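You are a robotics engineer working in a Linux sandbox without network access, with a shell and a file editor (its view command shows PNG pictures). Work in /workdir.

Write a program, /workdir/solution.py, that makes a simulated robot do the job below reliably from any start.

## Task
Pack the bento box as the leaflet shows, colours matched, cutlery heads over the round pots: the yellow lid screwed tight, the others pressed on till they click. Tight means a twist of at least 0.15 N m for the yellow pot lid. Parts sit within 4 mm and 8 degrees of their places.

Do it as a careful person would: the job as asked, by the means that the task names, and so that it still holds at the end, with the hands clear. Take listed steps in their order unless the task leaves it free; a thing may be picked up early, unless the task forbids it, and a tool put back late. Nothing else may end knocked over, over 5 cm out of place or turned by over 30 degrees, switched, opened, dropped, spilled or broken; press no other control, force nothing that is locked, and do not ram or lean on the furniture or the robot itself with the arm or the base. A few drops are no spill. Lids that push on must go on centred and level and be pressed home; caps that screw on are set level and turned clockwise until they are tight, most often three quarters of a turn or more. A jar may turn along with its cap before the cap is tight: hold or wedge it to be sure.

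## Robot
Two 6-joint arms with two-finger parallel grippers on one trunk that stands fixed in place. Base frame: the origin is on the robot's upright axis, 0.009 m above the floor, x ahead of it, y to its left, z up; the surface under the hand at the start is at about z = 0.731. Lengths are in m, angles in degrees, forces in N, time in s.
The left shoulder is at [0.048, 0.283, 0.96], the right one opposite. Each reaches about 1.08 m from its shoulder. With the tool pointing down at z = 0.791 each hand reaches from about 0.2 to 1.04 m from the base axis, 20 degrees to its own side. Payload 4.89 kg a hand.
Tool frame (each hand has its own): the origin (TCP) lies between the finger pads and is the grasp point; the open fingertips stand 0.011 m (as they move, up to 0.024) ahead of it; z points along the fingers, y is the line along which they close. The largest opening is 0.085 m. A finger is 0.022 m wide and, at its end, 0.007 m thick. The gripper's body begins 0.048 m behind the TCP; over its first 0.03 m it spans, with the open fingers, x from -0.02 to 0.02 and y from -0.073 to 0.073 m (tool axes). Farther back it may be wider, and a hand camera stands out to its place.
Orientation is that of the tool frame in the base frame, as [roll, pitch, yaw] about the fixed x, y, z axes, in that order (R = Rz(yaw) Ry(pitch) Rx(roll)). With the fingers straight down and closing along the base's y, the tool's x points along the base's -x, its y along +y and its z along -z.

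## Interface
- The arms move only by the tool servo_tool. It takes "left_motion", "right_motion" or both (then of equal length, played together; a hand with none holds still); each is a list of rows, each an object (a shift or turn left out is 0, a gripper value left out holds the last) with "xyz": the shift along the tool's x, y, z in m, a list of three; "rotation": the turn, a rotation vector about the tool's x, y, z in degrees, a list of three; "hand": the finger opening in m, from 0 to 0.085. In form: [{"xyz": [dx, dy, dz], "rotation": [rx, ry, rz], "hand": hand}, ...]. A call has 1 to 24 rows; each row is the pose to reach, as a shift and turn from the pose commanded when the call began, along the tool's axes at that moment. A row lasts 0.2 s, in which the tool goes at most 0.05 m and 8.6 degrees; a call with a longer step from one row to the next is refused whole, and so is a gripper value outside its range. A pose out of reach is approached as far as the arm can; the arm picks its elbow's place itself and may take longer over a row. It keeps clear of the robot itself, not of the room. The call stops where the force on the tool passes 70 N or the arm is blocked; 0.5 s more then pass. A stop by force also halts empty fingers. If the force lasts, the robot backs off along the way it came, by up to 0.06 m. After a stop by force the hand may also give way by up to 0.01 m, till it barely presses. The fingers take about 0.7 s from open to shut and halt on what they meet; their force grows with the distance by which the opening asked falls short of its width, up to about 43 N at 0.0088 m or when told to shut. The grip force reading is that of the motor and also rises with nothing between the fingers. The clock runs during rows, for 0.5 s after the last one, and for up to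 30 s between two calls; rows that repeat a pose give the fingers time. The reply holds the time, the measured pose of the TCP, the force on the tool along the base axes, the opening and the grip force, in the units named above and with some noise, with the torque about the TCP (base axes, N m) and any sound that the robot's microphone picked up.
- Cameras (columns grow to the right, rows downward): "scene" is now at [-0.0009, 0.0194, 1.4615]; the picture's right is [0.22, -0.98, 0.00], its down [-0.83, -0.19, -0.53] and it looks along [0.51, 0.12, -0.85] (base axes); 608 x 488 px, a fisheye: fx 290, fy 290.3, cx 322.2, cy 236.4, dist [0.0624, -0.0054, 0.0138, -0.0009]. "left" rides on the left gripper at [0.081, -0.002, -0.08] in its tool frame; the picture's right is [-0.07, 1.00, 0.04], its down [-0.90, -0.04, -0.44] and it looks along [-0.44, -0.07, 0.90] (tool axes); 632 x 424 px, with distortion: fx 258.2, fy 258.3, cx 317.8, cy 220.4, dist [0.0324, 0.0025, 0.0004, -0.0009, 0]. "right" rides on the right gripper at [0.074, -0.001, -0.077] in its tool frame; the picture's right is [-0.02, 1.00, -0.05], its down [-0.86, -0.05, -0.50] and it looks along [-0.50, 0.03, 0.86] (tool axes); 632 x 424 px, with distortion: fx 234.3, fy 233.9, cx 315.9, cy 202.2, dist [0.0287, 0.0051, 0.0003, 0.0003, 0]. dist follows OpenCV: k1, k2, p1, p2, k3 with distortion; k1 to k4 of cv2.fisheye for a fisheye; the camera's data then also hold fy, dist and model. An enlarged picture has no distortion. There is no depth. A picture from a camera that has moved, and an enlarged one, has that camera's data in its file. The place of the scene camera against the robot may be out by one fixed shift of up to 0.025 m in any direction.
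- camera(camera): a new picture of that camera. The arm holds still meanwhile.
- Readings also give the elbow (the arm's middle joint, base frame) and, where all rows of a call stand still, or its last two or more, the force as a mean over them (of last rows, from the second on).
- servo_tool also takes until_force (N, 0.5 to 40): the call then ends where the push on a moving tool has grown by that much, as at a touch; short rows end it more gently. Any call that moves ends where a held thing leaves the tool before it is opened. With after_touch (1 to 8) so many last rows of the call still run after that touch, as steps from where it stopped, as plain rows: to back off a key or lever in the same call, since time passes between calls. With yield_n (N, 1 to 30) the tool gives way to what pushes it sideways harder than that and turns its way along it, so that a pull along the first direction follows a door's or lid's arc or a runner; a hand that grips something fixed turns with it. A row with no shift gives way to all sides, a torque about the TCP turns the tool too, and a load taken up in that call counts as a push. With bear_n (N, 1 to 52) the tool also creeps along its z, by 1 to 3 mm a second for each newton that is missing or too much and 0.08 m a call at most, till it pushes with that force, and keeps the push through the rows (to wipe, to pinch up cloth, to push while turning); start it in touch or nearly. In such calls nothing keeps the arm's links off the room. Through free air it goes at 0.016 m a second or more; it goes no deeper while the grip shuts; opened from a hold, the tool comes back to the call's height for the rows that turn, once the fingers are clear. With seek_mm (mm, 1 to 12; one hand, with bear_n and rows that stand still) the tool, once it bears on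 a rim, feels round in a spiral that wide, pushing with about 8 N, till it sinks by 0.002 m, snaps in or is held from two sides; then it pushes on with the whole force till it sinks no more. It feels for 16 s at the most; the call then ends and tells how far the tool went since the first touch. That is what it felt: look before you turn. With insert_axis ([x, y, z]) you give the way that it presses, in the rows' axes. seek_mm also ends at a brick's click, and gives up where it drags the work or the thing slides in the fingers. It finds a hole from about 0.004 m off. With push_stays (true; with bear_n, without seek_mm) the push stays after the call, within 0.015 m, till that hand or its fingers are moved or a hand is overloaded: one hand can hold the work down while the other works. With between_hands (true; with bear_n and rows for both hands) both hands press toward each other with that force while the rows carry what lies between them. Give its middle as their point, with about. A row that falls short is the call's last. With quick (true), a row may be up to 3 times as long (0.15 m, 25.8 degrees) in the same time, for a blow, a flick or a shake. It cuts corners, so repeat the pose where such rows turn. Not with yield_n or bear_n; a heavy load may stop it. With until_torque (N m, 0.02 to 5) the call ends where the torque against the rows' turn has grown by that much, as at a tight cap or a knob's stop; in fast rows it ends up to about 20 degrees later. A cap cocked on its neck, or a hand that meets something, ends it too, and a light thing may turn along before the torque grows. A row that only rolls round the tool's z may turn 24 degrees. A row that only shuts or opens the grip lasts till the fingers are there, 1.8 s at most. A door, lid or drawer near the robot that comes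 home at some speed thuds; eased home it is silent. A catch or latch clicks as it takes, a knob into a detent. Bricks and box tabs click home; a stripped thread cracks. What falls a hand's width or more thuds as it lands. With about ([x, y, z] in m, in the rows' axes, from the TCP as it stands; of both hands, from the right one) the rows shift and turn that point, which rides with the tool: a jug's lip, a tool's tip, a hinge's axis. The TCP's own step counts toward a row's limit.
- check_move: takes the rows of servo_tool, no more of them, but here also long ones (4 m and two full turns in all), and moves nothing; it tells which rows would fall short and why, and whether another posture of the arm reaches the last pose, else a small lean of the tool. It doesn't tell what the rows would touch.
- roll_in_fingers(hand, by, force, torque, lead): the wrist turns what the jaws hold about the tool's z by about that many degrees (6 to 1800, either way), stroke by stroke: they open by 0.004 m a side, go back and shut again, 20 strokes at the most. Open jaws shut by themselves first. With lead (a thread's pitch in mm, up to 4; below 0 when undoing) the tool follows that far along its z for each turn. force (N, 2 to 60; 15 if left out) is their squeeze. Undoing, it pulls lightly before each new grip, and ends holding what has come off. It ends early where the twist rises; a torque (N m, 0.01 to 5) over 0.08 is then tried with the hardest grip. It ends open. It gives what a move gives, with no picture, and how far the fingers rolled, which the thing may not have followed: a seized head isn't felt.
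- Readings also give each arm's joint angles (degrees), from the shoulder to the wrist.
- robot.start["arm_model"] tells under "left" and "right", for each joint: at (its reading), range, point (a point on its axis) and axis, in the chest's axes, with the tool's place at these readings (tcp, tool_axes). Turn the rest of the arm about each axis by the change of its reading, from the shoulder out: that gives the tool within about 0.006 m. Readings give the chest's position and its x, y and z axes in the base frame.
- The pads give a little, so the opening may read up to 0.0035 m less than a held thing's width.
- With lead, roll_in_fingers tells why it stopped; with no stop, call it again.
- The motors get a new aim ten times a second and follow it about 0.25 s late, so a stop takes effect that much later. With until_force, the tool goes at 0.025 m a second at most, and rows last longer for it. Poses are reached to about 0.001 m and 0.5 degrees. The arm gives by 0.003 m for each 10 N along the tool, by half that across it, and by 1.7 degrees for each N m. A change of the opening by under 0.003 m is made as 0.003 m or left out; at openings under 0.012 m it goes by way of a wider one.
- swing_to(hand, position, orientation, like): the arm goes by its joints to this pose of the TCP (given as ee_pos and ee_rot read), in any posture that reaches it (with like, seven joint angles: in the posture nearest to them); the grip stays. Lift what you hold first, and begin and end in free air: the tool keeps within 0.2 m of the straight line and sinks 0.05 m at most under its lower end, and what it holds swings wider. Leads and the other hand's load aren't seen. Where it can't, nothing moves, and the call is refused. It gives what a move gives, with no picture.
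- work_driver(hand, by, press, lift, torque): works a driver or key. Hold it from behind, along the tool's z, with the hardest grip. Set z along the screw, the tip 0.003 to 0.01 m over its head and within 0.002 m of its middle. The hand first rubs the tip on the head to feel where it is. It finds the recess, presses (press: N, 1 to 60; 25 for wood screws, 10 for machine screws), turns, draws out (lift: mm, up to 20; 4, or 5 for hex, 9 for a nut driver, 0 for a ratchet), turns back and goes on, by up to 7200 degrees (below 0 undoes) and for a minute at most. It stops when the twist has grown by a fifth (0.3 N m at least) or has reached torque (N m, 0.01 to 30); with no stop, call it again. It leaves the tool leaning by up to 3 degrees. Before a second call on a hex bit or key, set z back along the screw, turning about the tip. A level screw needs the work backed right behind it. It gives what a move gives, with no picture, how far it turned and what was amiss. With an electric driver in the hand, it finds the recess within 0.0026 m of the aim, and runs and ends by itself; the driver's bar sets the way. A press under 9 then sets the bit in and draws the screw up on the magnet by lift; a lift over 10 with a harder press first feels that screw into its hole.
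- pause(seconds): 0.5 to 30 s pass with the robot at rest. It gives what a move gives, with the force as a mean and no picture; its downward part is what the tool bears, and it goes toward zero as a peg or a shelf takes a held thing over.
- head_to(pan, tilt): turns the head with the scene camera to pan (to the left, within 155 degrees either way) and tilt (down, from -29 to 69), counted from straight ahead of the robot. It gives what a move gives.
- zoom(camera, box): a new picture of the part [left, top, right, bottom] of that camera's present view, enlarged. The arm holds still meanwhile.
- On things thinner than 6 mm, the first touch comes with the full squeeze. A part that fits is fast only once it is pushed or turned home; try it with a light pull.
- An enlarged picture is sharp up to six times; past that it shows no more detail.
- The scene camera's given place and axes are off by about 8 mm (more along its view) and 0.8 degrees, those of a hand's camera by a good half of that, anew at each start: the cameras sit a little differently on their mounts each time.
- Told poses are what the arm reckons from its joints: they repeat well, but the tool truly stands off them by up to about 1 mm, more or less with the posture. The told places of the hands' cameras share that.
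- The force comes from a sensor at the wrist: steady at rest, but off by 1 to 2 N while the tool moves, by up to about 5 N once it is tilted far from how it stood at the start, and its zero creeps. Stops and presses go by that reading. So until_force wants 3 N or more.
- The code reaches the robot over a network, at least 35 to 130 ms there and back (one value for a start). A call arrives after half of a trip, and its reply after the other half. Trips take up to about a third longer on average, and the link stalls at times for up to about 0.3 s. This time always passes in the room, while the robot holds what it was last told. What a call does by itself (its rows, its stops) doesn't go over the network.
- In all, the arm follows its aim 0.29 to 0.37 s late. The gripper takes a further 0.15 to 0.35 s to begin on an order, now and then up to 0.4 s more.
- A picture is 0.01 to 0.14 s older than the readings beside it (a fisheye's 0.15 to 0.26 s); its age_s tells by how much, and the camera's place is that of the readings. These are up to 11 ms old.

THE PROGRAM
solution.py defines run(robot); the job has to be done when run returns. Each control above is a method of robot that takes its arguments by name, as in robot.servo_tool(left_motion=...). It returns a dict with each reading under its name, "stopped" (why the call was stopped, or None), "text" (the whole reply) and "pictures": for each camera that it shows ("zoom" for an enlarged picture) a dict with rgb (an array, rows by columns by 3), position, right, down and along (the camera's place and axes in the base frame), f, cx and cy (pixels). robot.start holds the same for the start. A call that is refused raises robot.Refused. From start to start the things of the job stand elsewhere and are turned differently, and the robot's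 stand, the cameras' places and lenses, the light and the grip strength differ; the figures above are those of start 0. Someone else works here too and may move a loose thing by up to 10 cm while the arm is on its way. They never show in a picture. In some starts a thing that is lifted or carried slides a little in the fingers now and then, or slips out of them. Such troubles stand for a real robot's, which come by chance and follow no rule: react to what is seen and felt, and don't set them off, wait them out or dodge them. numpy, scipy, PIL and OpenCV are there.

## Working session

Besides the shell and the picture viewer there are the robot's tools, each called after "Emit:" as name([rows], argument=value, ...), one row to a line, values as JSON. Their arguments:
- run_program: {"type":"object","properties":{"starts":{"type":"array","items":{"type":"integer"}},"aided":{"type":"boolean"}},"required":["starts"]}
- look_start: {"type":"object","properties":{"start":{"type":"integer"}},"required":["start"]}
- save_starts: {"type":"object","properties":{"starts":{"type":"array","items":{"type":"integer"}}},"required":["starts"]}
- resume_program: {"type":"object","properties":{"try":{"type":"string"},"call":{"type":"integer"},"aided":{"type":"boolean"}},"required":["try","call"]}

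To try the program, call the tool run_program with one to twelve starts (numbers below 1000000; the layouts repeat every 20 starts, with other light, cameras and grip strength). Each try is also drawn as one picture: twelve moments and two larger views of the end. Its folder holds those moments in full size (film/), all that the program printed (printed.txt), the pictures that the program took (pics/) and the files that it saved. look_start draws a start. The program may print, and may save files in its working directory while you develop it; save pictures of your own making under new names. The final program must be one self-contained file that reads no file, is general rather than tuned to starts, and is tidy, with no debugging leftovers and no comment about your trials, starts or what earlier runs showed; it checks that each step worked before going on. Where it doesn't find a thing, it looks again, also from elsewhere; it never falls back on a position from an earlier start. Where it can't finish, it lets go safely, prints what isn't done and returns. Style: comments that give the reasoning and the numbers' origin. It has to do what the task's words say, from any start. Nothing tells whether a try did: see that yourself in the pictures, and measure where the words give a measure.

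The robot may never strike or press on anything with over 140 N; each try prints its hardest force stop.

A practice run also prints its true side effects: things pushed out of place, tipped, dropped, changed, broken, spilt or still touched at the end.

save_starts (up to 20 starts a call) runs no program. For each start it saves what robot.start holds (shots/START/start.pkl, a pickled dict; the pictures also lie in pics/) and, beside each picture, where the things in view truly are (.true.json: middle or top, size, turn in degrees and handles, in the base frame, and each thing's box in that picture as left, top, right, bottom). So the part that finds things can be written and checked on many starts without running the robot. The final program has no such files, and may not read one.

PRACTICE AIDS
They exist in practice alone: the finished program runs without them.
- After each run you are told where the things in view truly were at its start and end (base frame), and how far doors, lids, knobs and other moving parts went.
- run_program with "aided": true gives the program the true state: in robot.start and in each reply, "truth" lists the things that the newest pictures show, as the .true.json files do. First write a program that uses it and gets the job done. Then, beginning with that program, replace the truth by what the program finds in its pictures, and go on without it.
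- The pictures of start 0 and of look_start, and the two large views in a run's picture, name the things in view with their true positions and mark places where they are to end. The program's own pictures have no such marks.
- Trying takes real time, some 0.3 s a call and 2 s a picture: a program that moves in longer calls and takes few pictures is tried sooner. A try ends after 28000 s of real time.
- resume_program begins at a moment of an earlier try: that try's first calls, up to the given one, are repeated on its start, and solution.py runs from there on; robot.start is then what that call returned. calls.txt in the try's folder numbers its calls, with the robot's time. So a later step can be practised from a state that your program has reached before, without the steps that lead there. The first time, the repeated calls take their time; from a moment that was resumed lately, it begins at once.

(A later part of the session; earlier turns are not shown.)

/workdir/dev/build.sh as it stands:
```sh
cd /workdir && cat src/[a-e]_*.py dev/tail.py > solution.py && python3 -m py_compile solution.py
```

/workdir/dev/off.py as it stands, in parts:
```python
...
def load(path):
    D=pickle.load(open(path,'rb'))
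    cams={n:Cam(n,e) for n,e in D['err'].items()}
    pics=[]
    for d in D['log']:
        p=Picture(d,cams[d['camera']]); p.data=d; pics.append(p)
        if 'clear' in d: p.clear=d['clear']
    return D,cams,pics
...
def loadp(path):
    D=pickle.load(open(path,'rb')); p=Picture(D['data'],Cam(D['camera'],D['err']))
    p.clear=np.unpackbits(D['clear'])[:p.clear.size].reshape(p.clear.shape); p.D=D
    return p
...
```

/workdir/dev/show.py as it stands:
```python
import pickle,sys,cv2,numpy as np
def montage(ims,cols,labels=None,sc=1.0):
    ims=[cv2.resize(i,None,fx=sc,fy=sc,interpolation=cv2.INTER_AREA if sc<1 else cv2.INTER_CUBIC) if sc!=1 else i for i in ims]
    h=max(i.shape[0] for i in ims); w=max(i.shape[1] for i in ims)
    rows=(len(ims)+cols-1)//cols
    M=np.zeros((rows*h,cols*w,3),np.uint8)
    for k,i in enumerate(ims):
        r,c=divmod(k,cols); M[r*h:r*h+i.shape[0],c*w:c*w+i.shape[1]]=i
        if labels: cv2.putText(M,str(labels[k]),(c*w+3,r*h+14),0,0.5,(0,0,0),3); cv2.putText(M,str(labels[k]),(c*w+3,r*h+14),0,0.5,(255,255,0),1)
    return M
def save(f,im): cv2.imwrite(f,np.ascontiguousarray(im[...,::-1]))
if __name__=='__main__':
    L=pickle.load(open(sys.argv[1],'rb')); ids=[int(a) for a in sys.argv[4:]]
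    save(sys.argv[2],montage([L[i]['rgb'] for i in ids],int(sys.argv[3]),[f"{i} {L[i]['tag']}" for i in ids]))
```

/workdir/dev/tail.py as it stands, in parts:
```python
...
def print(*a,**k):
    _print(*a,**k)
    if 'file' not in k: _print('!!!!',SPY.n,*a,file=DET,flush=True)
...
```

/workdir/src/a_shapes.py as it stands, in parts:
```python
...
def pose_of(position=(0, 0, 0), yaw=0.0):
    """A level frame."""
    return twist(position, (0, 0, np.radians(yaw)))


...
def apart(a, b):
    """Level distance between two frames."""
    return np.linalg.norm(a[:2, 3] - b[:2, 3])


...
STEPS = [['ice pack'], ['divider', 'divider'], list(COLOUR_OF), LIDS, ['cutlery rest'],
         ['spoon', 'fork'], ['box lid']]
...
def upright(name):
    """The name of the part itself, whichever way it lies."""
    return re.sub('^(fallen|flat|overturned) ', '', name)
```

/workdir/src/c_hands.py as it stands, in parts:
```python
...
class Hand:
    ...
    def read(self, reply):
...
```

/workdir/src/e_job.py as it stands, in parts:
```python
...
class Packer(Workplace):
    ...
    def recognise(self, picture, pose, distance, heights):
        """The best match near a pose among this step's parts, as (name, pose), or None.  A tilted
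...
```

```bash
cd /workdir && head -75 runs/060_start158/detail.txt | cut -c1-190
```

```text
134 r move<travel<flip 21  p [359.8 -419.3 922.9] [179.9 -0.1 153.3] F [0.0 0.4 0.7] T [-0.05 0.04 0.00] w 84.7/0 
135 swing right [0.360 -0.420 0.924] like [-26 -25 0 142 -63 -90 0] got [-27 6 0 118 -56 -90 -0] None
136 r move<travel<approach 24  p [242.3 -302.2 893.6] [179.9 0.3 123.1] F [1.1 -0.2 0.1] T [0.04 0.17 -0.01] w 84.7/0 
137 r move<travel<approach 1  p [242.4 -302.2 893.5] [179.9 0.3 123.0] F [0.8 -0.4 -0.2] T [0.06 0.12 -0.01] w 84.7/0 
    138 search divider [0.52 0.46 0.42 0.41 0.20 0.15] [255.8 -303.6 746.1] 113.0
139 r move<travel<approach 5  p [256.0 -303.5 854.0] [-179.7 -0.3 113.3] F [-0.2 -0.1 0.6] T [0.02 0.00 0.01] w 84.7/0 
    140 search divider [0.44 0.43 0.41 0.25 0.16 0.11] [238.9 -295.3 745.9] 123.5
    141 search divider [0.59 0.57 0.57 0.51 0.41 0.40] [215.4 -267.3 746.3] 137.9
    141 search flat divider [0.42 0.39 0.33 0.33 0.31 0.31] [188.8 -285.7 746.2] 90.0
!!!! 141 the divider is not where it was seen
142 r move<withdraw 5  p [255.9 -303.3 868.7] [-179.8 -0.3 113.3] F [-0.1 -0.4 -0.3] T [0.06 0.01 0.00] w 84.7/0 
143 r move<rise<withdraw 2  p [255.8 -303.5 879.5] [-179.7 -0.3 113.3] F [0.1 -0.5 0.2] T [0.05 0.02 0.00] w 84.7/0 
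144 r move<travel<flip 24  p [359.7 -420.2 924.3] [180.0 -0.1 -26.7] F [-0.2 0.6 0.7] T [-0.08 -0.02 0.00] w 84.7/0 
145 swing right [0.360 -0.420 0.924] like [-26 6 0 118 124 90 0] got [-27 -25 0 142 117 90 0] None
146 r move<travel<park 8  p [450.0 -419.6 1050.0] [-180.0 -0.1 179.8] F [-0.5 -0.2 0.2] T [0.02 -0.06 0.01] w 84.7/0 
150 r move<travel<approach 16  p [626.5 -427.1 893.8] [-180.0 0.1 -91.4] F [0.0 -0.3 0.6] T [0.03 0.03 0.00] w 84.7/0 
    151 search divider [0.38 0.38 0.38 0.32 0.28 0.26] [634.6 -401.5 740.6] 88.5
    151 search flat divider [1.00 0.99 0.97 0.41] [617.5 -400.0 739.6] 88.4
152 r move<travel<approach 5  p [616.8 -422.5 854.5] [-180.0 0.1 -91.4] F [0.6 -0.2 1.2] T [0.03 0.11 0.01] w 84.7/0 
    153 search divider [0.54 0.50 0.47 0.34 0.29 0.18] [601.8 -400.3 740.6] 88.5
    153 search flat divider [1.00 1.00 1.00 0.41] [617.4 -400.1 740.0] 88.4
== approach flat divider [617.5 -399.9 740.6] 88.4 merit 8.1 room 41.5
154 r move<take 2  p [616.7 -422.3 853.7] [-180.0 0.1 -91.4] F [0.3 0.3 1.0] T [-0.04 0.06 0.02] w 54.7/0 
155 r feel<take 18 {'until_force': 4.0} p [616.9 -422.4 768.6] [-180.0 0.1 -91.4] F [-0.1 0.3 1.1] T [-0.04 0.01 0.01] w 54.7/0 
    156 fit take flat divider 1.00 d [-0.6 -0.1 0.0] [0.0 0.0 -0.0] at [617.5 -400.5 740.6] 88.4
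    153 fit take flat divider 1.00 d [0.5 0.0 -0.7] [0.0 0.0 0.0] at [617.5 -400.0 739.9] 88.4
157 r feel<take 2 {'until_force': 4.0} p [617.2 -422.5 763.5] [-180.0 0.1 -91.4] F [0.7 0.0 0.8] T [0.00 0.11 -0.01] w 54.7/0 
158 r fingers<grips<take 2  p [617.2 -422.4 763.7] [-180.0 0.1 -91.4] F [0.5 -0.2 1.1] T [0.01 0.07 0.00] w 42.5/35 
159 r move<rise<lift 5  p [617.0 -423.1 784.0] [-180.0 0.1 -91.4] F [0.6 -0.5 0.4] T [0.06 0.12 -0.01] w 42.5/35 
160 r move<lift 7  p [616.7 -422.9 855.6] [-180.0 0.1 -91.4] F [0.4 -0.1 0.0] T [0.00 0.07 0.00] w 42.5/35 
161 r move<travel<park 16  p [449.8 -419.1 1049.5] [180.0 0.1 180.0] F [0.4 0.1 0.0] T [-0.01 0.09 -0.01] w 42.5/35 
162 r move<hand_over 24  p [493.0 -185.2 1011.0] [105.4 -46.6 -158.0] F [-1.7 -4.0 -1.4] T [0.27 0.08 -0.46] w 42.5/35 
163 r move<hand_over 16  p [479.0 0.6 1021.1] [68.8 -18.9 -148.1] F [-2.7 -4.2 -2.3] T [0.09 0.31 -0.50] w 42.5/35 
164 l move<hand_over 15  p [538.9 30.5 1074.8] [158.6 -18.9 -147.6] F [-0.7 0.3 0.9] T [-0.02 -0.15 0.05] w 23.5/0 
165 l feel<hand_over 15 {'until_force': 4.0} p [525.4 34.7 1048.4] [158.7 -18.9 -147.6] F [-0.2 -0.3 0.8] T [0.06 -0.09 0.03] w 23.5/0 
166 l fingers<grips<hand_over 2  p [525.3 34.8 1048.4] [158.7 -18.9 -147.8] F [-0.6 1.0 0.7] T [-0.01 -0.01 -0.04] w 4.1/31 
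167 r fingers<hand_over 2  p [479.3 0.1 1020.9] [68.7 -18.9 -148.0] F [-2.5 -3.8 -1.9] T [0.08 0.28 -0.47] w 57.5/0 
168 r move<hand_over 7  p [510.9 -67.8 993.8] [68.7 -18.9 -148.0] F [-2.9 -3.6 -2.0] T [0.10 0.30 -0.51] w 57.5/0 
169 r move<travel<park 24  p [471.7 -293.0 1030.6] [156.3 -38.2 176.3] F [-0.4 -1.3 -0.5] T [0.15 0.03 -0.09] w 57.5/0 
170 r move<travel<park 15  p [450.0 -420.2 1050.4] [-179.9 -0.2 180.0] F [0.3 0.7 0.1] T [-0.09 0.09 0.00] w 57.5/0 
== free [360.0 300.0 740.6] -180
171 l move<travel<park 15  p [450.0 419.9 1049.8] [-180.0 0.1 -179.9] F [0.5 -0.4 -0.5] T [0.08 0.05 0.02] w 4.1/31 
172 l fingers<grips<set_aside 2  p [450.1 419.9 1049.8] [-180.0 0.1 -179.9] F [0.1 -0.2 -0.4] T [0.04 -0.01 0.02] w 4.1/31 
173 l move<travel<put_down 9  p [381.7 299.9 893.4] [-180.0 0.1 -179.9] F [0.5 0.1 0.6] T [0.00 0.07 0.02] w 4.1/31 
174 l move<put_down<set_aside 2  p [381.8 300.0 893.5] [-180.0 0.1 -179.9] F [0.8 0.0 0.4] T [0.01 0.10 0.02] w 4.1/30 
175 l feel<lower 6 {'until_force': 4.0} p [381.7 300.1 870.7] [-180.0 0.1 -179.9] F [0.7 0.3 0.4] T [-0.06 0.08 0.03] w 4.1/31 
176 l feel<set_down<lower 24 {'until_force': 4.0} p [381.9 300.1 835.2] [-180.0 0.1 -179.9] F [0.4 0.4 0.5] T [-0.04 0.05 0.02] w 4.1/31 
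177 l feel<set_down<lower 24 {'until_force': 4.0} p [382.3 300.0 801.6] [-180.0 0.1 -179.9] F [-0.1 0.6 0.1] T [-0.08 -0.03 0.02] w 4.1/30 stopped in row 24 
== lower divider True off [-0.0 0.0 0.3] [-0.0 -0.1 -0.1]
178 l fingers<let_go<set_aside 2  p [382.2 300.0 801.6] [-180.0 0.1 -179.9] F [0.4 0.6 0.3] T [-0.08 0.05 0.03] w 13.9/0 
179 l move<withdraw<let_go 5  p [382.0 300.1 816.7] [-180.0 0.1 -179.9] F [0.1 0.1 -0.1] T [0.00 -0.01 0.01] w 13.9/0 
180 l move<rise<withdraw 4  p [381.6 300.1 854.2] [-180.0 0.0 -179.9] F [1.1 -0.1 -0.4] T [0.03 0.14 0.01] w 13.9/0 
!!!! 180 the divider has to be set down for another grasp
181 l move<withdraw 5  p [382.2 300.1 868.5] [-180.0 0.1 -179.9] F [-0.1 0.1 -0.2] T [0.00 -0.02 0.01] w 13.9/0 
182 l move<rise<withdraw 2  p [382.0 300.0 878.8] [-180.0 0.1 -179.9] F [0.2 0.3 -0.3] T [-0.04 0.00 0.01] w 13.9/0 
183 l move<travel<approach 4  p [360.5 299.9 893.8] [-179.9 -0.3 -179.9] F [0.5 -0.3 0.1] T [0.06 0.05 0.02] w 84.7/0 
    184 search divider [1.00 1.00 1.00 0.58 0.43] [360.8 300.1 740.0] 0.1
185 l move<travel<approach 5  p [360.7 299.8 854.0] [180.0 0.0 -179.9] F [0.4 0.0 0.0] T [0.00 0.05 0.04] w 84.7/0 
    186 search divider [0.96 0.96 0.96 0.66 0.47] [360.6 300.0 740.0] 0.1
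== approach divider [360.7 300.1 740.6] 0.1 merit 8.6 room 49.2
187 l move<take 2  p [360.6 299.8 854.0] [180.0 0.0 -179.9] F [0.5 -0.1 0.2] T [0.02 0.06 0.04] w 16.0/0 
188 l feel<take 9 {'until_force': 4.0} p [360.6 299.7 811.7] [180.0 -0.1 -179.9] F [0.2 0.3 0.4] T [-0.04 0.03 0.03] w 16.0/0 
    189 fit take divider 1.00 d [-0.5 0.3 0.0] [0.0 0.0 0.0] at [360.2 300.4 740.6] 0.1
    186 fit take divider 0.98 d [0.5 -0.1 -1.0] [0.0 0.0 -0.1] at [360.7 300.3 739.6] -0.0
190 l feel<take 8 {'until_force': 4.0} p [360.7 300.5 790.4] [180.0 0.0 -179.9] F [0.6 -0.1 0.8] T [0.02 0.06 0.04] w 16.0/0 
191 l fingers<grips<take 2  p [360.7 300.5 790.4] [180.0 0.0 -179.9] F [0.5 -0.1 1.1] T [0.01 0.06 0.03] w 4.1/31 
192 l move<rise<lift 5  p [360.4 300.3 810.8] [180.0 -0.1 -179.9] F [-0.1 0.2 -0.8] T [-0.02 -0.02 0.00] w 4.1/31 
193 l move<lift 7  p [360.5 300.3 882.0] [180.0 0.0 -179.9] F [0.7 0.4 -0.2] T [-0.06 0.09 0.00] w 4.1/31 
194 l move<travel<find_box 12  p [556.7 81.8 881.5] [179.8 -0.2 178.1] F [0.1 0.2 0.1] T [-0.04 0.01 0.02] w 4.1/30 
    195 fit find_box box 0.99 d [-0.2 -0.6 -0.1] [0.0 0.0 -0.8] at [585.1 50.9 740.5] -2.8
    195 fit remeasure ribs 1.00 d [0.2 0.0 0.0] [0.0 0.0 -0.3] at [585.1 51.7 744.5] 86.5
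    196 fit held divider 1.00 d [0.4 0.3 0.0] [-0.0 -0.0 -0.1] at [556.5 82.3 831.7] -2.0
    196 fit held divider 0.96 d [0.1 0.4 1.4] [-0.0 -0.0 -0.1] at [556.1 82.4 833.1] -2.0
    196 fit held divider 0.96 d [0.1 0.4 6.3] [-0.0 -0.0 -0.1] at [556.2 82.3 833.0] -2.0
    196 fit held divider 0.96 d [0.1 0.3 11.1] [-0.0 -0.0 -0.1] at [556.2 82.3 832.8] -2.0
```

View /workdir/runs/060_start158/film.png

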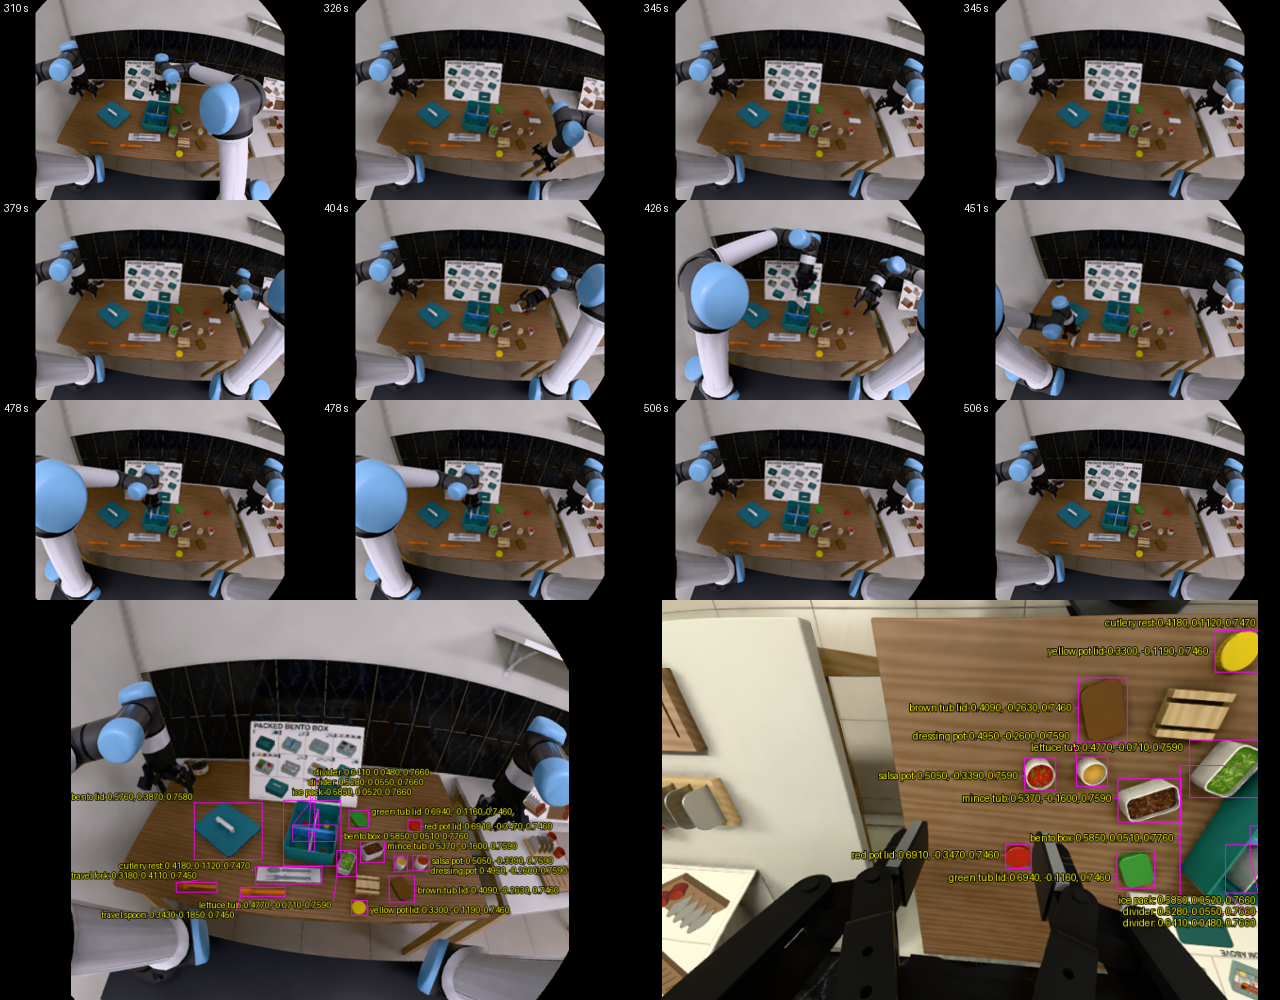

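```bash
cd /workdir && cat > dev/recog.py <<'EOF'
exec(open('/workdir/dev/off.py').read())
import re,os,types,multiprocessing as mp
def one(d):
    try:
        L=open(d+'/detail.txt').read(); st=sorted(int(f[:-4]) for f in os.listdir(d+'/state'))[0]
    except Exception: return []
    S=pickle.load(open(f'{d}/state/{st}.pkl','rb'))
    w=Packer(types.SimpleNamespace(start=S['start'])); w.__dict__.update(S['d']); w.packed={}; w.disproved=[]
    out=[]
    for m in re.finditer(r' (\d+) (?:search|fit|askew) .*\n== approach ([a-z ]+) \[(\S+) (\S+) (\S+)\] (\S+)',L):
        name=m[2]; po=pose_of([float(m[k])/1000 for k in (3,4,5)],float(m[6]))
        w.to_do=[s for i,s in enumerate(STEPS) if any(upright(name) in t for t in STEPS[:i+1])]
        try: p=loadp(f'{d}/dbg/{int(m[1]):03d}.pkl')
        except Exception: continue
        r=w.recognise(p,po,0.016,[po[2,3]])
        out.append((d[5:],m[1],name,r and r[0],r and round(1000*apart(r[1],po),1)))
    return out
cv2.setNumThreads(1)
R=sum(mp.Pool(2).map(one,sorted(sum((glob.glob(f'runs/{a}_start*') for a in sys.argv[1:]),[])),1),[])
print(len(R))
for r in R:
    if r[2]!=r[3] or r[4]>1.5 or r[2]!=upright(r[2]): print(r)
EOF
time python3 dev/recog.py '03[89]' '04?' '060'
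```

```text
507
('038_start19', '112', 'divider', 'divider', np.float64(3.5))
('039_start16', '531', 'fork', 'spoon', np.float64(9.1))
('041_start34', '425', 'brown lid', 'overturned brown lid', np.float64(0.1))
('041_start34', '445', 'brown lid', 'overturned brown lid', np.float64(0.2))
('041_start34', '465', 'brown lid', 'overturned brown lid', np.float64(0.1))
('041_start34', '487', 'brown lid', 'overturned brown lid', np.float64(0.1))
('041_start34', '500', 'brown lid', 'overturned brown lid', np.float64(0.0))
('041_start34', '649', 'brown lid', 'overturned brown lid', np.float64(0.2))
('042_start36', '58', 'fallen ice pack', 'fallen ice pack', np.float64(0.3))
('045_start68', '421', 'fallen dressing pot', 'fallen dressing pot', np.float64(0.1))
('049_start158', '340', 'green lid', 'overturned green lid', np.float64(0.1))
('049_start158', '481', 'green lid', 'overturned green lid', np.float64(0.1))
('049_start158', '672', 'green lid', 'overturned green lid', np.float64(0.0))
('049_start158', '803', 'green lid', 'overturned green lid', np.float64(0.1))
('049_start158', '915', 'green lid', 'overturned green lid', np.float64(0.1))
('049_start158', '925', 'green lid', 'overturned green lid', np.float64(0.2))
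('049_start158', '936', 'green lid', 'overturned green lid', np.float64(0.1))
('049_start158', '954', 'green lid', 'overturned green lid', np.float64(1.9))
('049_start158', '965', 'green lid', 'overturned green lid', np.float64(0.1))
('049_start158', '976', 'green lid', 'overturned green lid', np.float64(0.1))
('049_start158', '993', 'green lid', 'overturned green lid', np.float64(0.1))
('049_start158', '1003', 'green lid', 'overturned green lid', np.float64(0.1))
('049_start158', '1014', 'green lid', 'overturned green lid', np.float64(0.1))
('060_start158', '153', 'flat divider', 'flat divider', np.float64(0.1))
real	0m54.552s
user	1m40.363s
sys	0m2.896s
```

```bash
cd /workdir && awk 'length>100' src/*.py; sh dev/build.sh; cat dev/s.sh dev/v.sh
```

```text
python3 /workdir/dev/sum.py $1 | grep "^##\|^!!\|scale\|NUDG\|SEEK\|LOW\|seen\|NO\|room -\|yellow" | sed "s/ | h\([0-9-]\)/ h\1/g" | cut -c1-250
# compact view of a run's detail: v.sh RUN FROM TO
awk -v a=${2:-0} -v b=${3:-9999} '{ if ($1 ~ /^[0-9]+$/) n=$1; if (n>=a && n<=b) print }' /workdir/runs/${1%_*}_start$(echo $1 | grep -q _ && echo ${1#*_} || echo "*")/detail.txt | grep -v "travel<\|<take .*/0 $\|rise<take" | sed "s/{'until_force': 4.0}//; s/  */ /g" | cut -c1-${W:-260}
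```

Emit:
run_program(starts=[166,167,168,169,170,171,172,173,174,175,176,177])

```text
start 166: the program ran to its end; ended at 947 s after 527 calls; force stops 0; side effects: none; picture: runs/061_start166/film.png
truly, at the start (base frame, m): bento box middle [0.564, -0.009, 0.77], turned -90.0 degrees; ice pack middle [0.454, 0.148, 0.756], turned 88.0 degrees; divider middle [0.508, -0.247, 0.761], turned -155.0 degrees; divider middle [0.492, -0.213, 0.761], turned -155.0 degrees; lettuce tub middle [0.603, -0.234, 0.752], turned -93.0 degrees; mince tub middle [0.579, -0.315, 0.752], turned 175.0 degrees; salsa pot middle [0.707, -0.177, 0.752], turned 45.0 degrees; dressing pot middle [0.37, -0.462, 0.752], turned 55.0 degrees; travel fork middle [0.37, 0.03, 0.737], turned 94.0 degrees; travel spoon middle [0.449, 0.419, 0.737], turned 107.0 degrees; cutlery rest middle [0.677, 0.179, 0.74], turned 159.0 degrees; green tub lid middle [0.71, -0.287, 0.738], turned 26.0 degrees; brown tub lid middle [0.436, -0.337, 0.738], turned -151.0 degrees; red pot lid middle [0.649, -0.445, 0.738], turned 166.0 degrees; yellow pot lid middle [0.569, -0.567, 0.738], turned -114.0 degrees; bento lid middle [0.638, 0.421, 0.751], turned 122.0 degrees
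truly, at the end (base frame, m): bento box middle [0.565, -0.009, 0.77], turned -90.0 degrees; ice pack middle [0.566, -0.008, 0.76], turned 90.0 degrees; salsa pot middle [0.61, -0.07, 0.757], turned 45.0 degrees; travel spoon middle [0.55, -0.01, 0.796], turned -90.0 degrees; cutlery rest middle [0.565, -0.009, 0.79], turned -90.0 degrees; green tub lid middle [0.61, 0.053, 0.774], turned 90.0 degrees; bento lid middle [0.565, -0.009, 0.818], turned -90.0 degrees; divider rack middle [0.5, -0.23, 0.742], turned 25.0 degrees
left: [] calls 527 cpu 62

start 167: the program ran to its end; ended at 972 s after 548 calls; force stops 0; side effects: none; picture: runs/061_start167/film.png
truly, at the start (base frame, m): bento box middle [0.543, 0.033, 0.785], turned 168.0 degrees; ice pack middle [0.355, 0.044, 0.77], turned 168.0 degrees; divider middle [0.352, -0.171, 0.776], turned -39.0 degrees; divider middle [0.329, -0.199, 0.776], turned -39.0 degrees; lettuce tub middle [0.55, -0.16, 0.767], turned 96.0 degrees; mince tub middle [0.717, -0.189, 0.767], turned -68.0 degrees; salsa pot middle [0.339, -0.429, 0.767], turned 164.0 degrees; dressing pot middle [0.43, -0.31, 0.767], turned -25.0 degrees; travel fork middle [0.343, 0.447, 0.753], turned -92.0 degrees; travel spoon middle [0.345, 0.263, 0.753], turned -104.0 degrees; cutlery rest middle [0.44, 0.3, 0.755], turned -91.0 degrees; green tub lid middle [0.53, -0.308, 0.754], turned 78.0 degrees; brown tub lid middle [0.454, -0.16, 0.754], turned -10.0 degrees; red pot lid middle [0.629, -0.287, 0.754], turned -143.0 degrees; yellow pot lid middle [0.619, -0.413, 0.754], turned 4.0 degrees; bento lid middle [0.588, 0.308, 0.766], turned -98.0 degrees
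truly, at the end (base frame, m): bento box middle [0.548, 0.033, 0.785], turned 168.0 degrees; lettuce tub middle [0.597, -0.022, 0.771], turned 168.0 degrees; mince tub middle [0.615, 0.063, 0.771], turned -12.0 degrees; cutlery rest middle [0.549, 0.032, 0.804], turned 168.0 degrees; bento lid middle [0.548, 0.033, 0.832], turned 168.0 degrees; divider rack middle [0.34, -0.185, 0.757], turned 141.0 degrees
the salsa pot has to be set down for another grasp; trying again
left: [] calls 548 cpu 70

start 168: the program ran to its end; ended at 1098 s after 449 calls; force stops 0; side effects: none; picture: runs/061_start168/film.png
truly, at the start (base frame, m): bento box middle [0.706, -0.012, 0.769], turned -85.0 degrees; ice pack middle [0.538, 0.021, 0.754], turned -3.0 degrees; divider middle [0.643, -0.569, 0.759], turned 92.0 degrees; divider middle [0.682, -0.567, 0.759], turned -88.0 degrees; lettuce tub middle [0.483, -0.189, 0.75], turned -19.0 degrees; mince tub middle [0.556, -0.296, 0.75], turned 81.0 degrees; salsa pot middle [0.753, -0.535, 0.75], turned -82.0 degrees; dressing pot middle [0.535, -0.117, 0.75], turned -11.0 degrees; travel fork middle [0.475, 0.049, 0.735], turned 77.0 degrees; travel spoon middle [0.425, 0.326, 0.735], turned 99.0 degrees; cutlery rest middle [0.499, 0.269, 0.738], turned -92.0 degrees; green tub lid middle [0.506, -0.379, 0.736], turned -17.0 degrees; brown tub lid middle [0.503, -0.532, 0.736], turned -93.0 degrees; red pot lid middle [0.712, -0.399, 0.736], turned -109.0 degrees; yellow pot lid middle [0.721, -0.284, 0.736], turned 34.0 degrees; bento lid middle [0.68, 0.31, 0.749], turned -94.0 degrees
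truly, at the end (base frame, m): bento box middle [0.706, -0.011, 0.769], turned -85.0 degrees; ice pack middle [0.707, -0.011, 0.758], turned -85.0 degrees; divider middle [0.713, -0.075, 0.758], turned 95.0 degrees; divider middle [0.701, 0.051, 0.758], turned -84.0 degrees; lettuce tub middle [0.747, 0.056, 0.755], turned -85.0 degrees; mince tub middle [0.655, 0.047, 0.755], turned -85.0 degrees; salsa pot middle [0.738, -0.625, 0.75], turned -83.0 degrees; dressing pot middle [0.667, -0.078, 0.755], turned -6.0 degrees; travel fork middle [0.475, 0.049, 0.735], turned 77.0 degrees; travel spoon middle [0.425, 0.326, 0.735], turned 99.0 degrees; cutlery rest middle [0.499, 0.269, 0.738], turned -92.0 degrees; green tub lid middle [0.506, -0.379, 0.736], turned -17.0 degrees; brown tub lid middle [0.503, -0.532, 0.736], turned -93.0 degrees; red pot lid middle [0.712, -0.399, 0.736], turned -109.0 degrees; yellow pot lid middle [0.721, -0.284, 0.736], turned 34.0 degrees; bento lid middle [0.68, 0.31, 0.749], turned -94.0 degrees
the salsa pot is no longer where it was seen; trying again
the fallen salsa pot is not where it was seen; trying again
the fallen salsa pot is not where it was seen; trying again
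the fallen salsa pot is not where it was seen; trying again
the fallen salsa pot is not where it was seen; trying again
the fallen salsa pot is not where it was seen; trying again
the fallen salsa pot is not where it was seen; trying again
the fallen salsa pot is not where it was seen; trying again
the fallen salsa pot is not where it was seen; trying again
no salsa pot is to be seen; trying again
no salsa pot is to be seen; trying again
no salsa pot is to be seen; trying again
gave up: no salsa pot is to be seen
left: [['salsa pot'], ['green lid', 'brown lid', 'red lid', 'yellow lid'], ['cutlery rest'], ['spoon', 'fork'], ['box lid']] calls 449 cpu 355

start 169: the program ran to its end; ended at 1517 s after 929 calls; force stops 0; side effects: the hand isn't clear of bento lid; picture: runs/061_start169/film.png
truly, at the start (base frame, m): bento box middle [0.649, -0.123, 0.771], turned -98.0 degrees; ice pack middle [0.48, 0.03, 0.758], turned -161.0 degrees; divider middle [0.463, -0.553, 0.763], turned -74.0 degrees; divider middle [0.431, -0.562, 0.763], turned -74.0 degrees; lettuce tub middle [0.784, -0.225, 0.755], turned -91.0 degrees; mince tub middle [0.699, -0.356, 0.755], turned -72.0 degrees; salsa pot middle [0.442, -0.354, 0.755], turned -75.0 degrees; dressing pot middle [0.705, -0.429, 0.755], turned 114.0 degrees; travel fork middle [0.459, -0.161, 0.742], turned -115.0 degrees; travel spoon middle [0.478, 0.338, 0.742], turned -81.0 degrees; cutlery rest middle [0.53, 0.232, 0.744], turned -116.0 degrees; green tub lid middle [0.519, -0.319, 0.743], turned 10.0 degrees; brown tub lid middle [0.541, -0.406, 0.743], turned -79.0 degrees; red pot lid middle [0.863, -0.432, 0.743], turned -157.0 degrees; yellow pot lid middle [0.593, -0.595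, 0.743], turned -141.0 degrees; bento lid middle [0.736, 0.219, 0.754], turned -123.0 degrees
truly, at the end (base frame, m): bento box middle [0.65, -0.12, 0.771], turned -97.0 degrees; ice pack middle [0.65, -0.121, 0.762], turned -97.0 degrees; lettuce tub middle [0.696, -0.072, 0.759], turned -98.0 degrees; mince tub middle [0.617, -0.061, 0.759], turned 83.0 degrees; salsa pot middle [0.682, -0.18, 0.759], turned -87.0 degrees; dressing pot middle [0.604, -0.17, 0.759], turned 152.0 degrees; travel fork middle [0.663, -0.125, 0.794], turned -98.0 degrees; travel spoon middle [0.637, -0.121, 0.794], turned -97.0 degrees; cutlery rest middle [0.65, -0.122, 0.789], turned -98.0 degrees; green tub lid middle [0.696, -0.072, 0.774], turned 83.0 degrees; brown tub lid middle [0.617, -0.061, 0.774], turned 82.0 degrees; red pot lid middle [0.682, -0.18, 0.775], turned 151.0 degrees; bento lid middle [0.65, -0.12, 0.814], turned -98.0 degrees; leaflet middle [0.957, -0.178, 0.87], turned -100.0 degrees
the salsa pot is no longer where it was seen; trying again
the lettuce tub slipped in the fingers; trying again
the left hand does not reach that far; trying again
the box is not where it was; trying again
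the box is not where it was; trying again
the box is not where it was; trying again
the box is not where it was; trying again
the box is not where it was; trying again
the box is not where it was; trying again
the box is not where it was; trying again
the box is not where it was; trying again
the box is not where it was; trying again
the box is not where it was; trying again
gave up: the box is not where it was
left: [['box lid']] calls 929 cpu 122

start 170: the program ran to its end; ended at 997 s after 531 calls; force stops 0; side effects: none; picture: runs/061_start170/film.png
truly, at the start (base frame, m): bento box middle [0.481, 0.038, 0.787], turned -84.0 degrees; ice pack middle [0.326, 0.045, 0.772], turned -4.0 degrees; divider middle [0.509, -0.191, 0.777], turned 118.0 degrees; divider middle [0.543, -0.173, 0.777], turned 118.0 degrees; lettuce tub middle [0.637, -0.342, 0.769], turned -44.0 degrees; mince tub middle [0.264, -0.214, 0.769], turned -111.0 degrees; salsa pot middle [0.509, -0.462, 0.769], turned -159.0 degrees; dressing pot middle [0.324, -0.104, 0.769], turned -84.0 degrees; travel fork middle [0.361, 0.534, 0.753], turned 11.0 degrees; travel spoon middle [0.273, 0.128, 0.753], turned -99.0 degrees; cutlery rest middle [0.419, 0.305, 0.756], turned -58.0 degrees; green tub lid middle [0.537, -0.366, 0.754], turned -100.0 degrees; brown tub lid middle [0.383, -0.479, 0.754], turned -12.0 degrees; red pot lid middle [0.399, -0.304, 0.754], turned -135.0 degrees; yellow pot lid middle [0.354, -0.181, 0.754], turned -108.0 degrees; bento lid middle [0.614, 0.366, 0.768], turned 56.0 degrees
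truly, at the end (base frame, m): bento box middle [0.485, 0.04, 0.787], turned -83.0 degrees; divider middle [0.478, 0.103, 0.776], turned 96.0 degrees; divider middle [0.492, -0.023, 0.776], turned 97.0 degrees; lettuce tub middle [0.523, 0.108, 0.773], turned -84.0 degrees; salsa pot middle [0.538, -0.017, 0.773], turned -156.0 degrees; travel fork middle [0.5, 0.043, 0.813], turned -83.0 degrees; cutlery rest middle [0.485, 0.041, 0.807], turned -84.0 degrees; green tub lid middle [0.523, 0.108, 0.791], turned 96.0 degrees; red pot lid middle [0.538, -0.017, 0.791], turned -128.0 degrees; yellow pot lid middle [0.447, -0.027, 0.791], turned 21.0 degrees; bento lid middle [0.485, 0.04, 0.836], turned -84.0 degrees; divider rack middle [0.526, -0.182, 0.758], turned -62.0 degrees
left: [] calls 531 cpu 56

start 171: the program ran to its end; ended at 1087 s after 570 calls; force stops 0; side effects: none; picture: runs/061_start171/film.png
truly, at the start (base frame, m): bento box middle [0.571, 0.138, 0.783], turned 8.0 degrees; ice pack middle [0.347, 0.139, 0.768], turned -155.0 degrees; divider middle [0.573, -0.13, 0.774], turned 88.0 degrees; divider middle [0.613, -0.12, 0.774], turned 87.0 degrees; lettuce tub middle [0.511, -0.238, 0.765], turned 147.0 degrees; mince tub middle [0.382, -0.059, 0.765], turned 88.0 degrees; salsa pot middle [0.389, -0.35, 0.765], turned -16.0 degrees; dressing pot middle [0.661, -0.042, 0.765], turned -9.0 degrees; travel fork middle [0.278, 0.462, 0.749], turned -93.0 degrees; travel spoon middle [0.326, 0.314, 0.749], turned 99.0 degrees; cutlery rest middle [0.412, 0.426, 0.752], turned -88.0 degrees; green tub lid middle [0.359, -0.184, 0.75], turned 109.0 degrees; brown tub lid middle [0.492, -0.106, 0.75], turned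 75.0 degrees; red pot lid middle [0.692, -0.205, 0.75], turned 78.0 degrees; yellow pot lid middle [0.464, -0.385, 0.75], turned -92.0 degrees; bento lid middle [0.589, 0.409, 0.764], turned -90.0 degrees
truly, at the end (base frame, m): bento box middle [0.57, 0.139, 0.783], turned 8.0 degrees; ice pack middle [0.57, 0.14, 0.772], turned -173.0 degrees; divider middle [0.508, 0.13, 0.772], turned 8.0 degrees; divider middle [0.633, 0.148, 0.772], turned 7.0 degrees; lettuce tub middle [0.501, 0.176, 0.769], turned -172.0 degrees; mince tub middle [0.513, 0.084, 0.769], turned 8.0 degrees; dressing pot middle [0.64, 0.102, 0.769], turned -96.0 degrees; travel fork middle [0.567, 0.154, 0.81], turned 7.0 degrees; travel spoon middle [0.572, 0.124, 0.81], turned 8.0 degrees; cutlery rest middle [0.57, 0.139, 0.804], turned 7.0 degrees; green tub lid middle [0.501, 0.176, 0.787], turned -172.0 degrees; brown tub lid middle [0.513, 0.084, 0.787], turned 7.0 degrees; red pot lid middle [0.626, 0.193, 0.787], turned -4.0 degrees; bento lid middle [0.57, 0.139, 0.833], turned -172.0 degrees; divider rack middle [0.593, -0.119, 0.754], turned -92.0 degrees
the yellow lid is no longer where it was seen; trying again
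the fork has to be set down for another grasp; trying again
left: [] calls 570 cpu 73

start 172: the program ran to its end; ended at 1064 s after 579 calls; force stops 0; side effects: none; picture: runs/061_start172/film.png
truly, at the start (base frame, m): bento box middle [0.62, 0.082, 0.77], turned 18.0 degrees; ice pack middle [0.41, -0.021, 0.755], turned 13.0 degrees; divider middle [0.502, -0.219, 0.76], turned 141.0 degrees; divider middle [0.526, -0.189, 0.76], turned 141.0 degrees; lettuce tub middle [0.649, -0.153, 0.751], turned -82.0 degrees; mince tub middle [0.564, -0.105, 0.751], turned 48.0 degrees; salsa pot middle [0.731, -0.116, 0.751], turned -93.0 degrees; dressing pot middle [0.72, -0.032, 0.751], turned 43.0 degrees; travel fork middle [0.393, 0.192, 0.736], turned -85.0 degrees; travel spoon middle [0.342, 0.445, 0.736], turned 97.0 degrees; cutlery rest middle [0.469, 0.326, 0.738], turned -74.0 degrees; green tub lid middle [0.794, -0.189, 0.737], turned -148.0 degrees; brown tub lid middle [0.823, -0.364, 0.737], turned 2.0 degrees; red pot lid middle [0.609, -0.481, 0.737], turned 117.0 degrees; yellow pot lid middle [0.648, -0.257, 0.737], turned -103.0 degrees; bento lid middle [0.627, 0.4, 0.75], turned 99.0 degrees
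truly, at the end (base frame, m): bento box middle [0.621, 0.084, 0.77], turned 18.0 degrees; divider middle [0.562, 0.064, 0.759], turned -162.0 degrees; lettuce tub middle [0.546, 0.108, 0.756], turned 18.0 degrees; mince tub middle [0.576, 0.02, 0.756], turned 18.0 degrees; salsa pot middle [0.667, 0.148, 0.756], turned -164.0 degrees; dressing pot middle [0.697, 0.06, 0.756], turned 27.0 degrees; cutlery rest middle [0.622, 0.084, 0.79], turned 18.0 degrees; green tub lid middle [0.546, 0.108, 0.774], turned 18.0 degrees; brown tub lid middle [0.576, 0.02, 0.774], turned 18.0 degrees; bento lid middle [0.621, 0.084, 0.819], turned -162.0 degrees; divider rack middle [0.514, -0.204, 0.741], turned -39.0 degrees
the green lid slipped in the fingers; trying again
the spoon has to be set down for another grasp; trying again
left: [] calls 579 cpu 67

start 173: the program ran to its end; ended at 1563 s after 982 calls; force stops 0; side effects: the hand isn't clear of bento lid; picture: runs/061_start173/film.png
truly, at the start (base frame, m): bento box middle [0.647, 0.074, 0.777], turned -65.0 degrees; ice pack middle [0.472, 0.232, 0.764], turned 10.0 degrees; divider middle [0.653, -0.121, 0.764], turned 75.0 degrees; divider middle [0.709, -0.117, 0.769], turned 74.0 degrees; lettuce tub middle [0.49, -0.274, 0.761], turned 54.0 degrees; mince tub middle [0.775, 0.118, 0.761], turned 90.0 degrees; salsa pot middle [0.513, -0.169, 0.761], turned 82.0 degrees; dressing pot middle [0.777, -0.119, 0.761], turned -56.0 degrees; travel fork middle [0.662, 0.24, 0.747], turned -3.0 degrees; travel spoon middle [0.465, 0.477, 0.747], turned 79.0 degrees; cutlery rest middle [0.522, 0.39, 0.75], turned -94.0 degrees; green tub lid middle [0.513, -0.348, 0.748],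 turned 23.0 degrees; brown tub lid middle [0.704, -0.287, 0.748], turned 105.0 degrees; red pot lid middle [0.469, 0.024, 0.748], turned 120.0 degrees; yellow pot lid middle [0.625, -0.411, 0.748], turned 12.0 degrees; bento lid middle [0.725, 0.428, 0.76], turned 57.0 degrees
truly, at the end (base frame, m): bento box middle [0.651, 0.081, 0.777], turned -65.0 degrees; ice pack middle [0.651, 0.08, 0.768], turned 115.0 degrees; divider middle [0.628, 0.131, 0.768], turned -64.0 degrees; divider middle [0.675, 0.03, 0.768], turned -65.0 degrees; mince tub middle [0.59, 0.114, 0.765], turned -65.0 degrees; dressing pot middle [0.637, 0.011, 0.765], turned -36.0 degrees; travel fork middle [0.662, 0.086, 0.801], turned -65.0 degrees; travel spoon middle [0.638, 0.076, 0.803], turned -65.0 degrees; cutlery rest middle [0.651, 0.08, 0.795], turned -65.0 degrees; brown tub lid middle [0.59, 0.114, 0.781], turned 115.0 degrees; bento lid middle [0.651, 0.081, 0.821], turned -65.0 degrees; divider rack middle [0.692, -0.113, 0.752], turned -106.0 degrees; leaflet middle [0.954, 0.022, 0.877], turned -93.0 degrees
the lettuce tub is no longer where it was seen; trying again
the spoon is not seen in its place; trying again
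the fingers did not get round the fork; trying again
the left hand does not reach that far; trying again
the box is not where it was; trying again
the box is not where it was; trying again
the box is not where it was; trying again
the box is not where it was; trying again
the box is not where it was; trying again
the box is not where it was; trying again
the box is not where it was; trying again
the box is not where it was; trying again
the box is not where it was; trying again
the box is not where it was; trying again
gave up: the box is not where it was
left: [['box lid']] calls 982 cpu 131

start 174: the program ran to its end; ended at 910 s after 517 calls; force stops 0; side effects: none; picture: runs/061_start174/film.png
truly, at the start (base frame, m): bento box middle [0.587, 0.004, 0.766], turned -8.0 degrees; ice pack middle [0.397, -0.012, 0.752], turned -176.0 degrees; divider middle [0.529, 0.179, 0.757], turned -169.0 degrees; divider middle [0.507, 0.226, 0.752], turned -169.0 degrees; lettuce tub middle [0.644, -0.168, 0.75], turned 60.0 degrees; mince tub middle [0.382, -0.204, 0.75], turned -103.0 degrees; salsa pot middle [0.606, -0.264, 0.75], turned -141.0 degrees; dressing pot middle [0.754, -0.341, 0.75], turned 151.0 degrees; travel fork middle [0.369, 0.324, 0.736], turned 91.0 degrees; travel spoon middle [0.402, 0.131, 0.736], turned 40.0 degrees; cutlery rest middle [0.446, 0.334, 0.738], turned -95.0 degrees; green tub lid middle [0.427, -0.483, 0.737], turned 113.0 degrees; brown tub lid middle [0.516, -0.302, 0.737], turned 40.0 degrees; red pot lid middle [0.367, -0.345, 0.737], turned 16.0 degrees; yellow pot lid middle [0.589, -0.352, 0.737], turned 15.0 degrees; bento lid middle [0.638, 0.416, 0.749], turned -78.0 degrees
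truly, at the end (base frame, m): bento box middle [0.589, 0.005, 0.766], turned -8.0 degrees; divider middle [0.534, 0.012, 0.756], turned 172.0 degrees; divider middle [0.645, -0.003, 0.756], turned 173.0 degrees; lettuce tub middle [0.538, 0.053, 0.753], turned -8.0 degrees; bento lid middle [0.589, 0.005, 0.81], turned -7.0 degrees; divider rack middle [0.525, 0.196, 0.74], turned 11.0 degrees
left: [] calls 517 cpu 61

start 175: the program ran to its end; ended at 1038 s after 569 calls; force stops 0; side effects: none; picture: runs/061_start175/film.png
truly, at the start (base frame, m): bento box middle [0.645, 0.052, 0.772], turned 83.0 degrees; ice pack middle [0.413, 0.005, 0.757], turned 128.0 degrees; divider middle [0.398, -0.168, 0.762], turned -86.0 degrees; divider middle [0.361, -0.171, 0.762], turned -86.0 degrees; lettuce tub middle [0.558, -0.218, 0.754], turned 81.0 degrees; mince tub middle [0.513, -0.323, 0.754], turned 19.0 degrees; salsa pot middle [0.634, -0.113, 0.754], turned -5.0 degrees; dressing pot middle [0.521, -0.113, 0.754], turned -144.0 degrees; travel fork middle [0.396, 0.225, 0.739], turned -86.0 degrees; travel spoon middle [0.492, 0.502, 0.739], turned 10.0 degrees; cutlery rest middle [0.504, 0.336, 0.741], turned -102.0 degrees; green tub lid middle [0.684, -0.399, 0.74], turned 75.0 degrees; brown tub lid middle [0.322, -0.37, 0.74], turned -54.0 degrees; red pot lid middle [0.711, -0.241, 0.74], turned -42.0 degrees; yellow pot lid middle [0.501, -0.422, 0.74], turned -98.0 degrees; bento lid middle [0.681, 0.332, 0.753], turned -100.0 degrees
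truly, at the end (base frame, m): bento box middle [0.65, 0.053, 0.772], turned 83.0 degrees; ice pack middle [0.649, 0.053, 0.761], turned 82.0 degrees; travel spoon middle [0.665, 0.052, 0.797], turned 83.0 degrees; cutlery rest middle [0.65, 0.053, 0.791], turned 82.0 degrees; bento lid middle [0.65, 0.053, 0.82], turned -97.0 degrees; divider rack middle [0.38, -0.17, 0.743], turned 94.0 degrees
the brown lid has to be set down for another grasp; trying again
left: [] calls 569 cpu 64

start 176: the program ran to its end; ended at 1000 s after 544 calls; force stops 0; side effects: none; picture: runs/061_start176/film.png
truly, at the start (base frame, m): bento box middle [0.516, 0.04, 0.768], turned 79.0 degrees; ice pack middle [0.667, -0.011, 0.754], turned -172.0 degrees; divider middle [0.641, -0.17, 0.759], turned 97.0 degrees; divider middle [0.678, -0.165, 0.759], turned 97.0 degrees; lettuce tub middle [0.388, -0.131, 0.751], turned -82.0 degrees; mince tub middle [0.846, -0.26, 0.751], turned -160.0 degrees; salsa pot middle [0.556, -0.26, 0.751], turned -98.0 degrees; dressing pot middle [0.454, -0.427, 0.751], turned 109.0 degrees; travel fork middle [0.389, 0.484, 0.736], turned -70.0 degrees; travel spoon middle [0.396, 0.198, 0.736], turned -84.0 degrees; cutlery rest middle [0.486, 0.314, 0.738], turned -95.0 degrees; green tub lid middle [0.484, -0.185, 0.737], turned -103.0 degrees; brown tub lid middle [0.674, -0.33, 0.737], turned -47.0 degrees; red pot lid middle [0.507, -0.354, 0.737], turned -93.0 degrees; yellow pot lid middle [0.58, -0.177, 0.737], turned -151.0 degrees; bento lid middle [0.663, 0.387, 0.75], turned -94.0 degrees
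truly, at the end (base frame, m): bento box middle [0.517, 0.04, 0.768], turned 79.0 degrees; ice pack middle [0.518, 0.039, 0.758], turned -101.0 degrees; divider middle [0.529, 0.098, 0.758], turned -100.0 degrees; divider middle [0.505, -0.02, 0.758], turned -102.0 degrees; lettuce tub middle [0.462, -0.011, 0.755], turned 79.0 degrees; mince tub middle [0.548, -0.028, 0.755], turned -101.0 degrees; salsa pot middle [0.486, 0.106, 0.755], turned -109.0 degrees; travel fork middle [0.503, 0.041, 0.793], turned 79.0 degrees; travel spoon middle [0.531, 0.035, 0.793], turned 79.0 degrees; cutlery rest middle [0.517, 0.039, 0.787], turned 79.0 degrees; green tub lid middle [0.462, -0.011, 0.772], turned -101.0 degrees; brown tub lid middle [0.548, -0.028, 0.772], turned 79.0 degrees; yellow pot lid middle [0.572, 0.091, 0.772], turned -37.0 degrees; bento lid middle [0.517, 0.04, 0.815], turned -101.0 degrees
left: [] calls 544 cpu 69

start 177: the program ran to its end; ended at 989 s after 543 calls; force stops 0; side effects: none; picture: runs/061_start177/film.png
truly, at the start (base frame, m): bento box middle [0.604, -0.027, 0.784], turned -8.0 degrees; ice pack middle [0.39, -0.081, 0.77], turned -143.0 degrees; divider middle [0.638, -0.278, 0.775], turned 122.0 degrees; divider middle [0.67, -0.259, 0.775], turned 122.0 degrees; lettuce tub middle [0.517, -0.269, 0.767], turned -78.0 degrees; mince tub middle [0.326, -0.298, 0.767], turned -48.0 degrees; salsa pot middle [0.483, -0.44, 0.767], turned 44.0 degrees; dressing pot middle [0.361, -0.424, 0.767], turned -156.0 degrees; travel fork middle [0.375, 0.35, 0.752], turned 78.0 degrees; travel spoon middle [0.33, 0.104, 0.752], turned -89.0 degrees; cutlery rest middle [0.461, 0.242, 0.754], turned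 -98.0 degrees; green tub lid middle [0.568, -0.393, 0.753], turned -85.0 degrees; brown tub lid middle [0.41, -0.268, 0.753], turned -65.0 degrees; red pot lid middle [0.559, -0.578, 0.753], turned -57.0 degrees; yellow pot lid middle [0.766, -0.399, 0.753], turned -86.0 degrees; bento lid middle [0.658, 0.295, 0.766], turned 163.0 degrees
truly, at the end (base frame, m): bento box middle [0.607, -0.027, 0.784], turned -8.0 degrees; ice pack middle [0.606, -0.028, 0.774], turned -7.0 degrees; divider middle [0.666, -0.035, 0.774], turned 173.0 degrees; divider middle [0.548, -0.019, 0.774], turned 172.0 degrees; lettuce tub middle [0.552, 0.024, 0.771], turned -8.0 degrees; mince tub middle [0.541, -0.063, 0.771], turned -8.0 degrees; salsa pot middle [0.671, 0.008, 0.771], turned 127.0 degrees; travel fork middle [0.608, -0.013, 0.809], turned -8.0 degrees; travel spoon middle [0.606, -0.042, 0.809], turned -7.0 degrees; cutlery rest middle [0.606, -0.027, 0.803], turned -8.0 degrees; green tub lid middle [0.552, 0.024, 0.788], turned -8.0 degrees; brown tub lid middle [0.541, -0.063, 0.788], turned -8.0 degrees; yellow pot lid middle [0.661, -0.079, 0.788], turned 75.0 degrees; bento lid middle [0.607, -0.027, 0.831], turned 172.0 degrees; divider rack middle [0.654, -0.269, 0.756], turned -58.0 degrees
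the salsa pot is no longer where it was seen; trying again
left: [] calls 543 cpu 88
```

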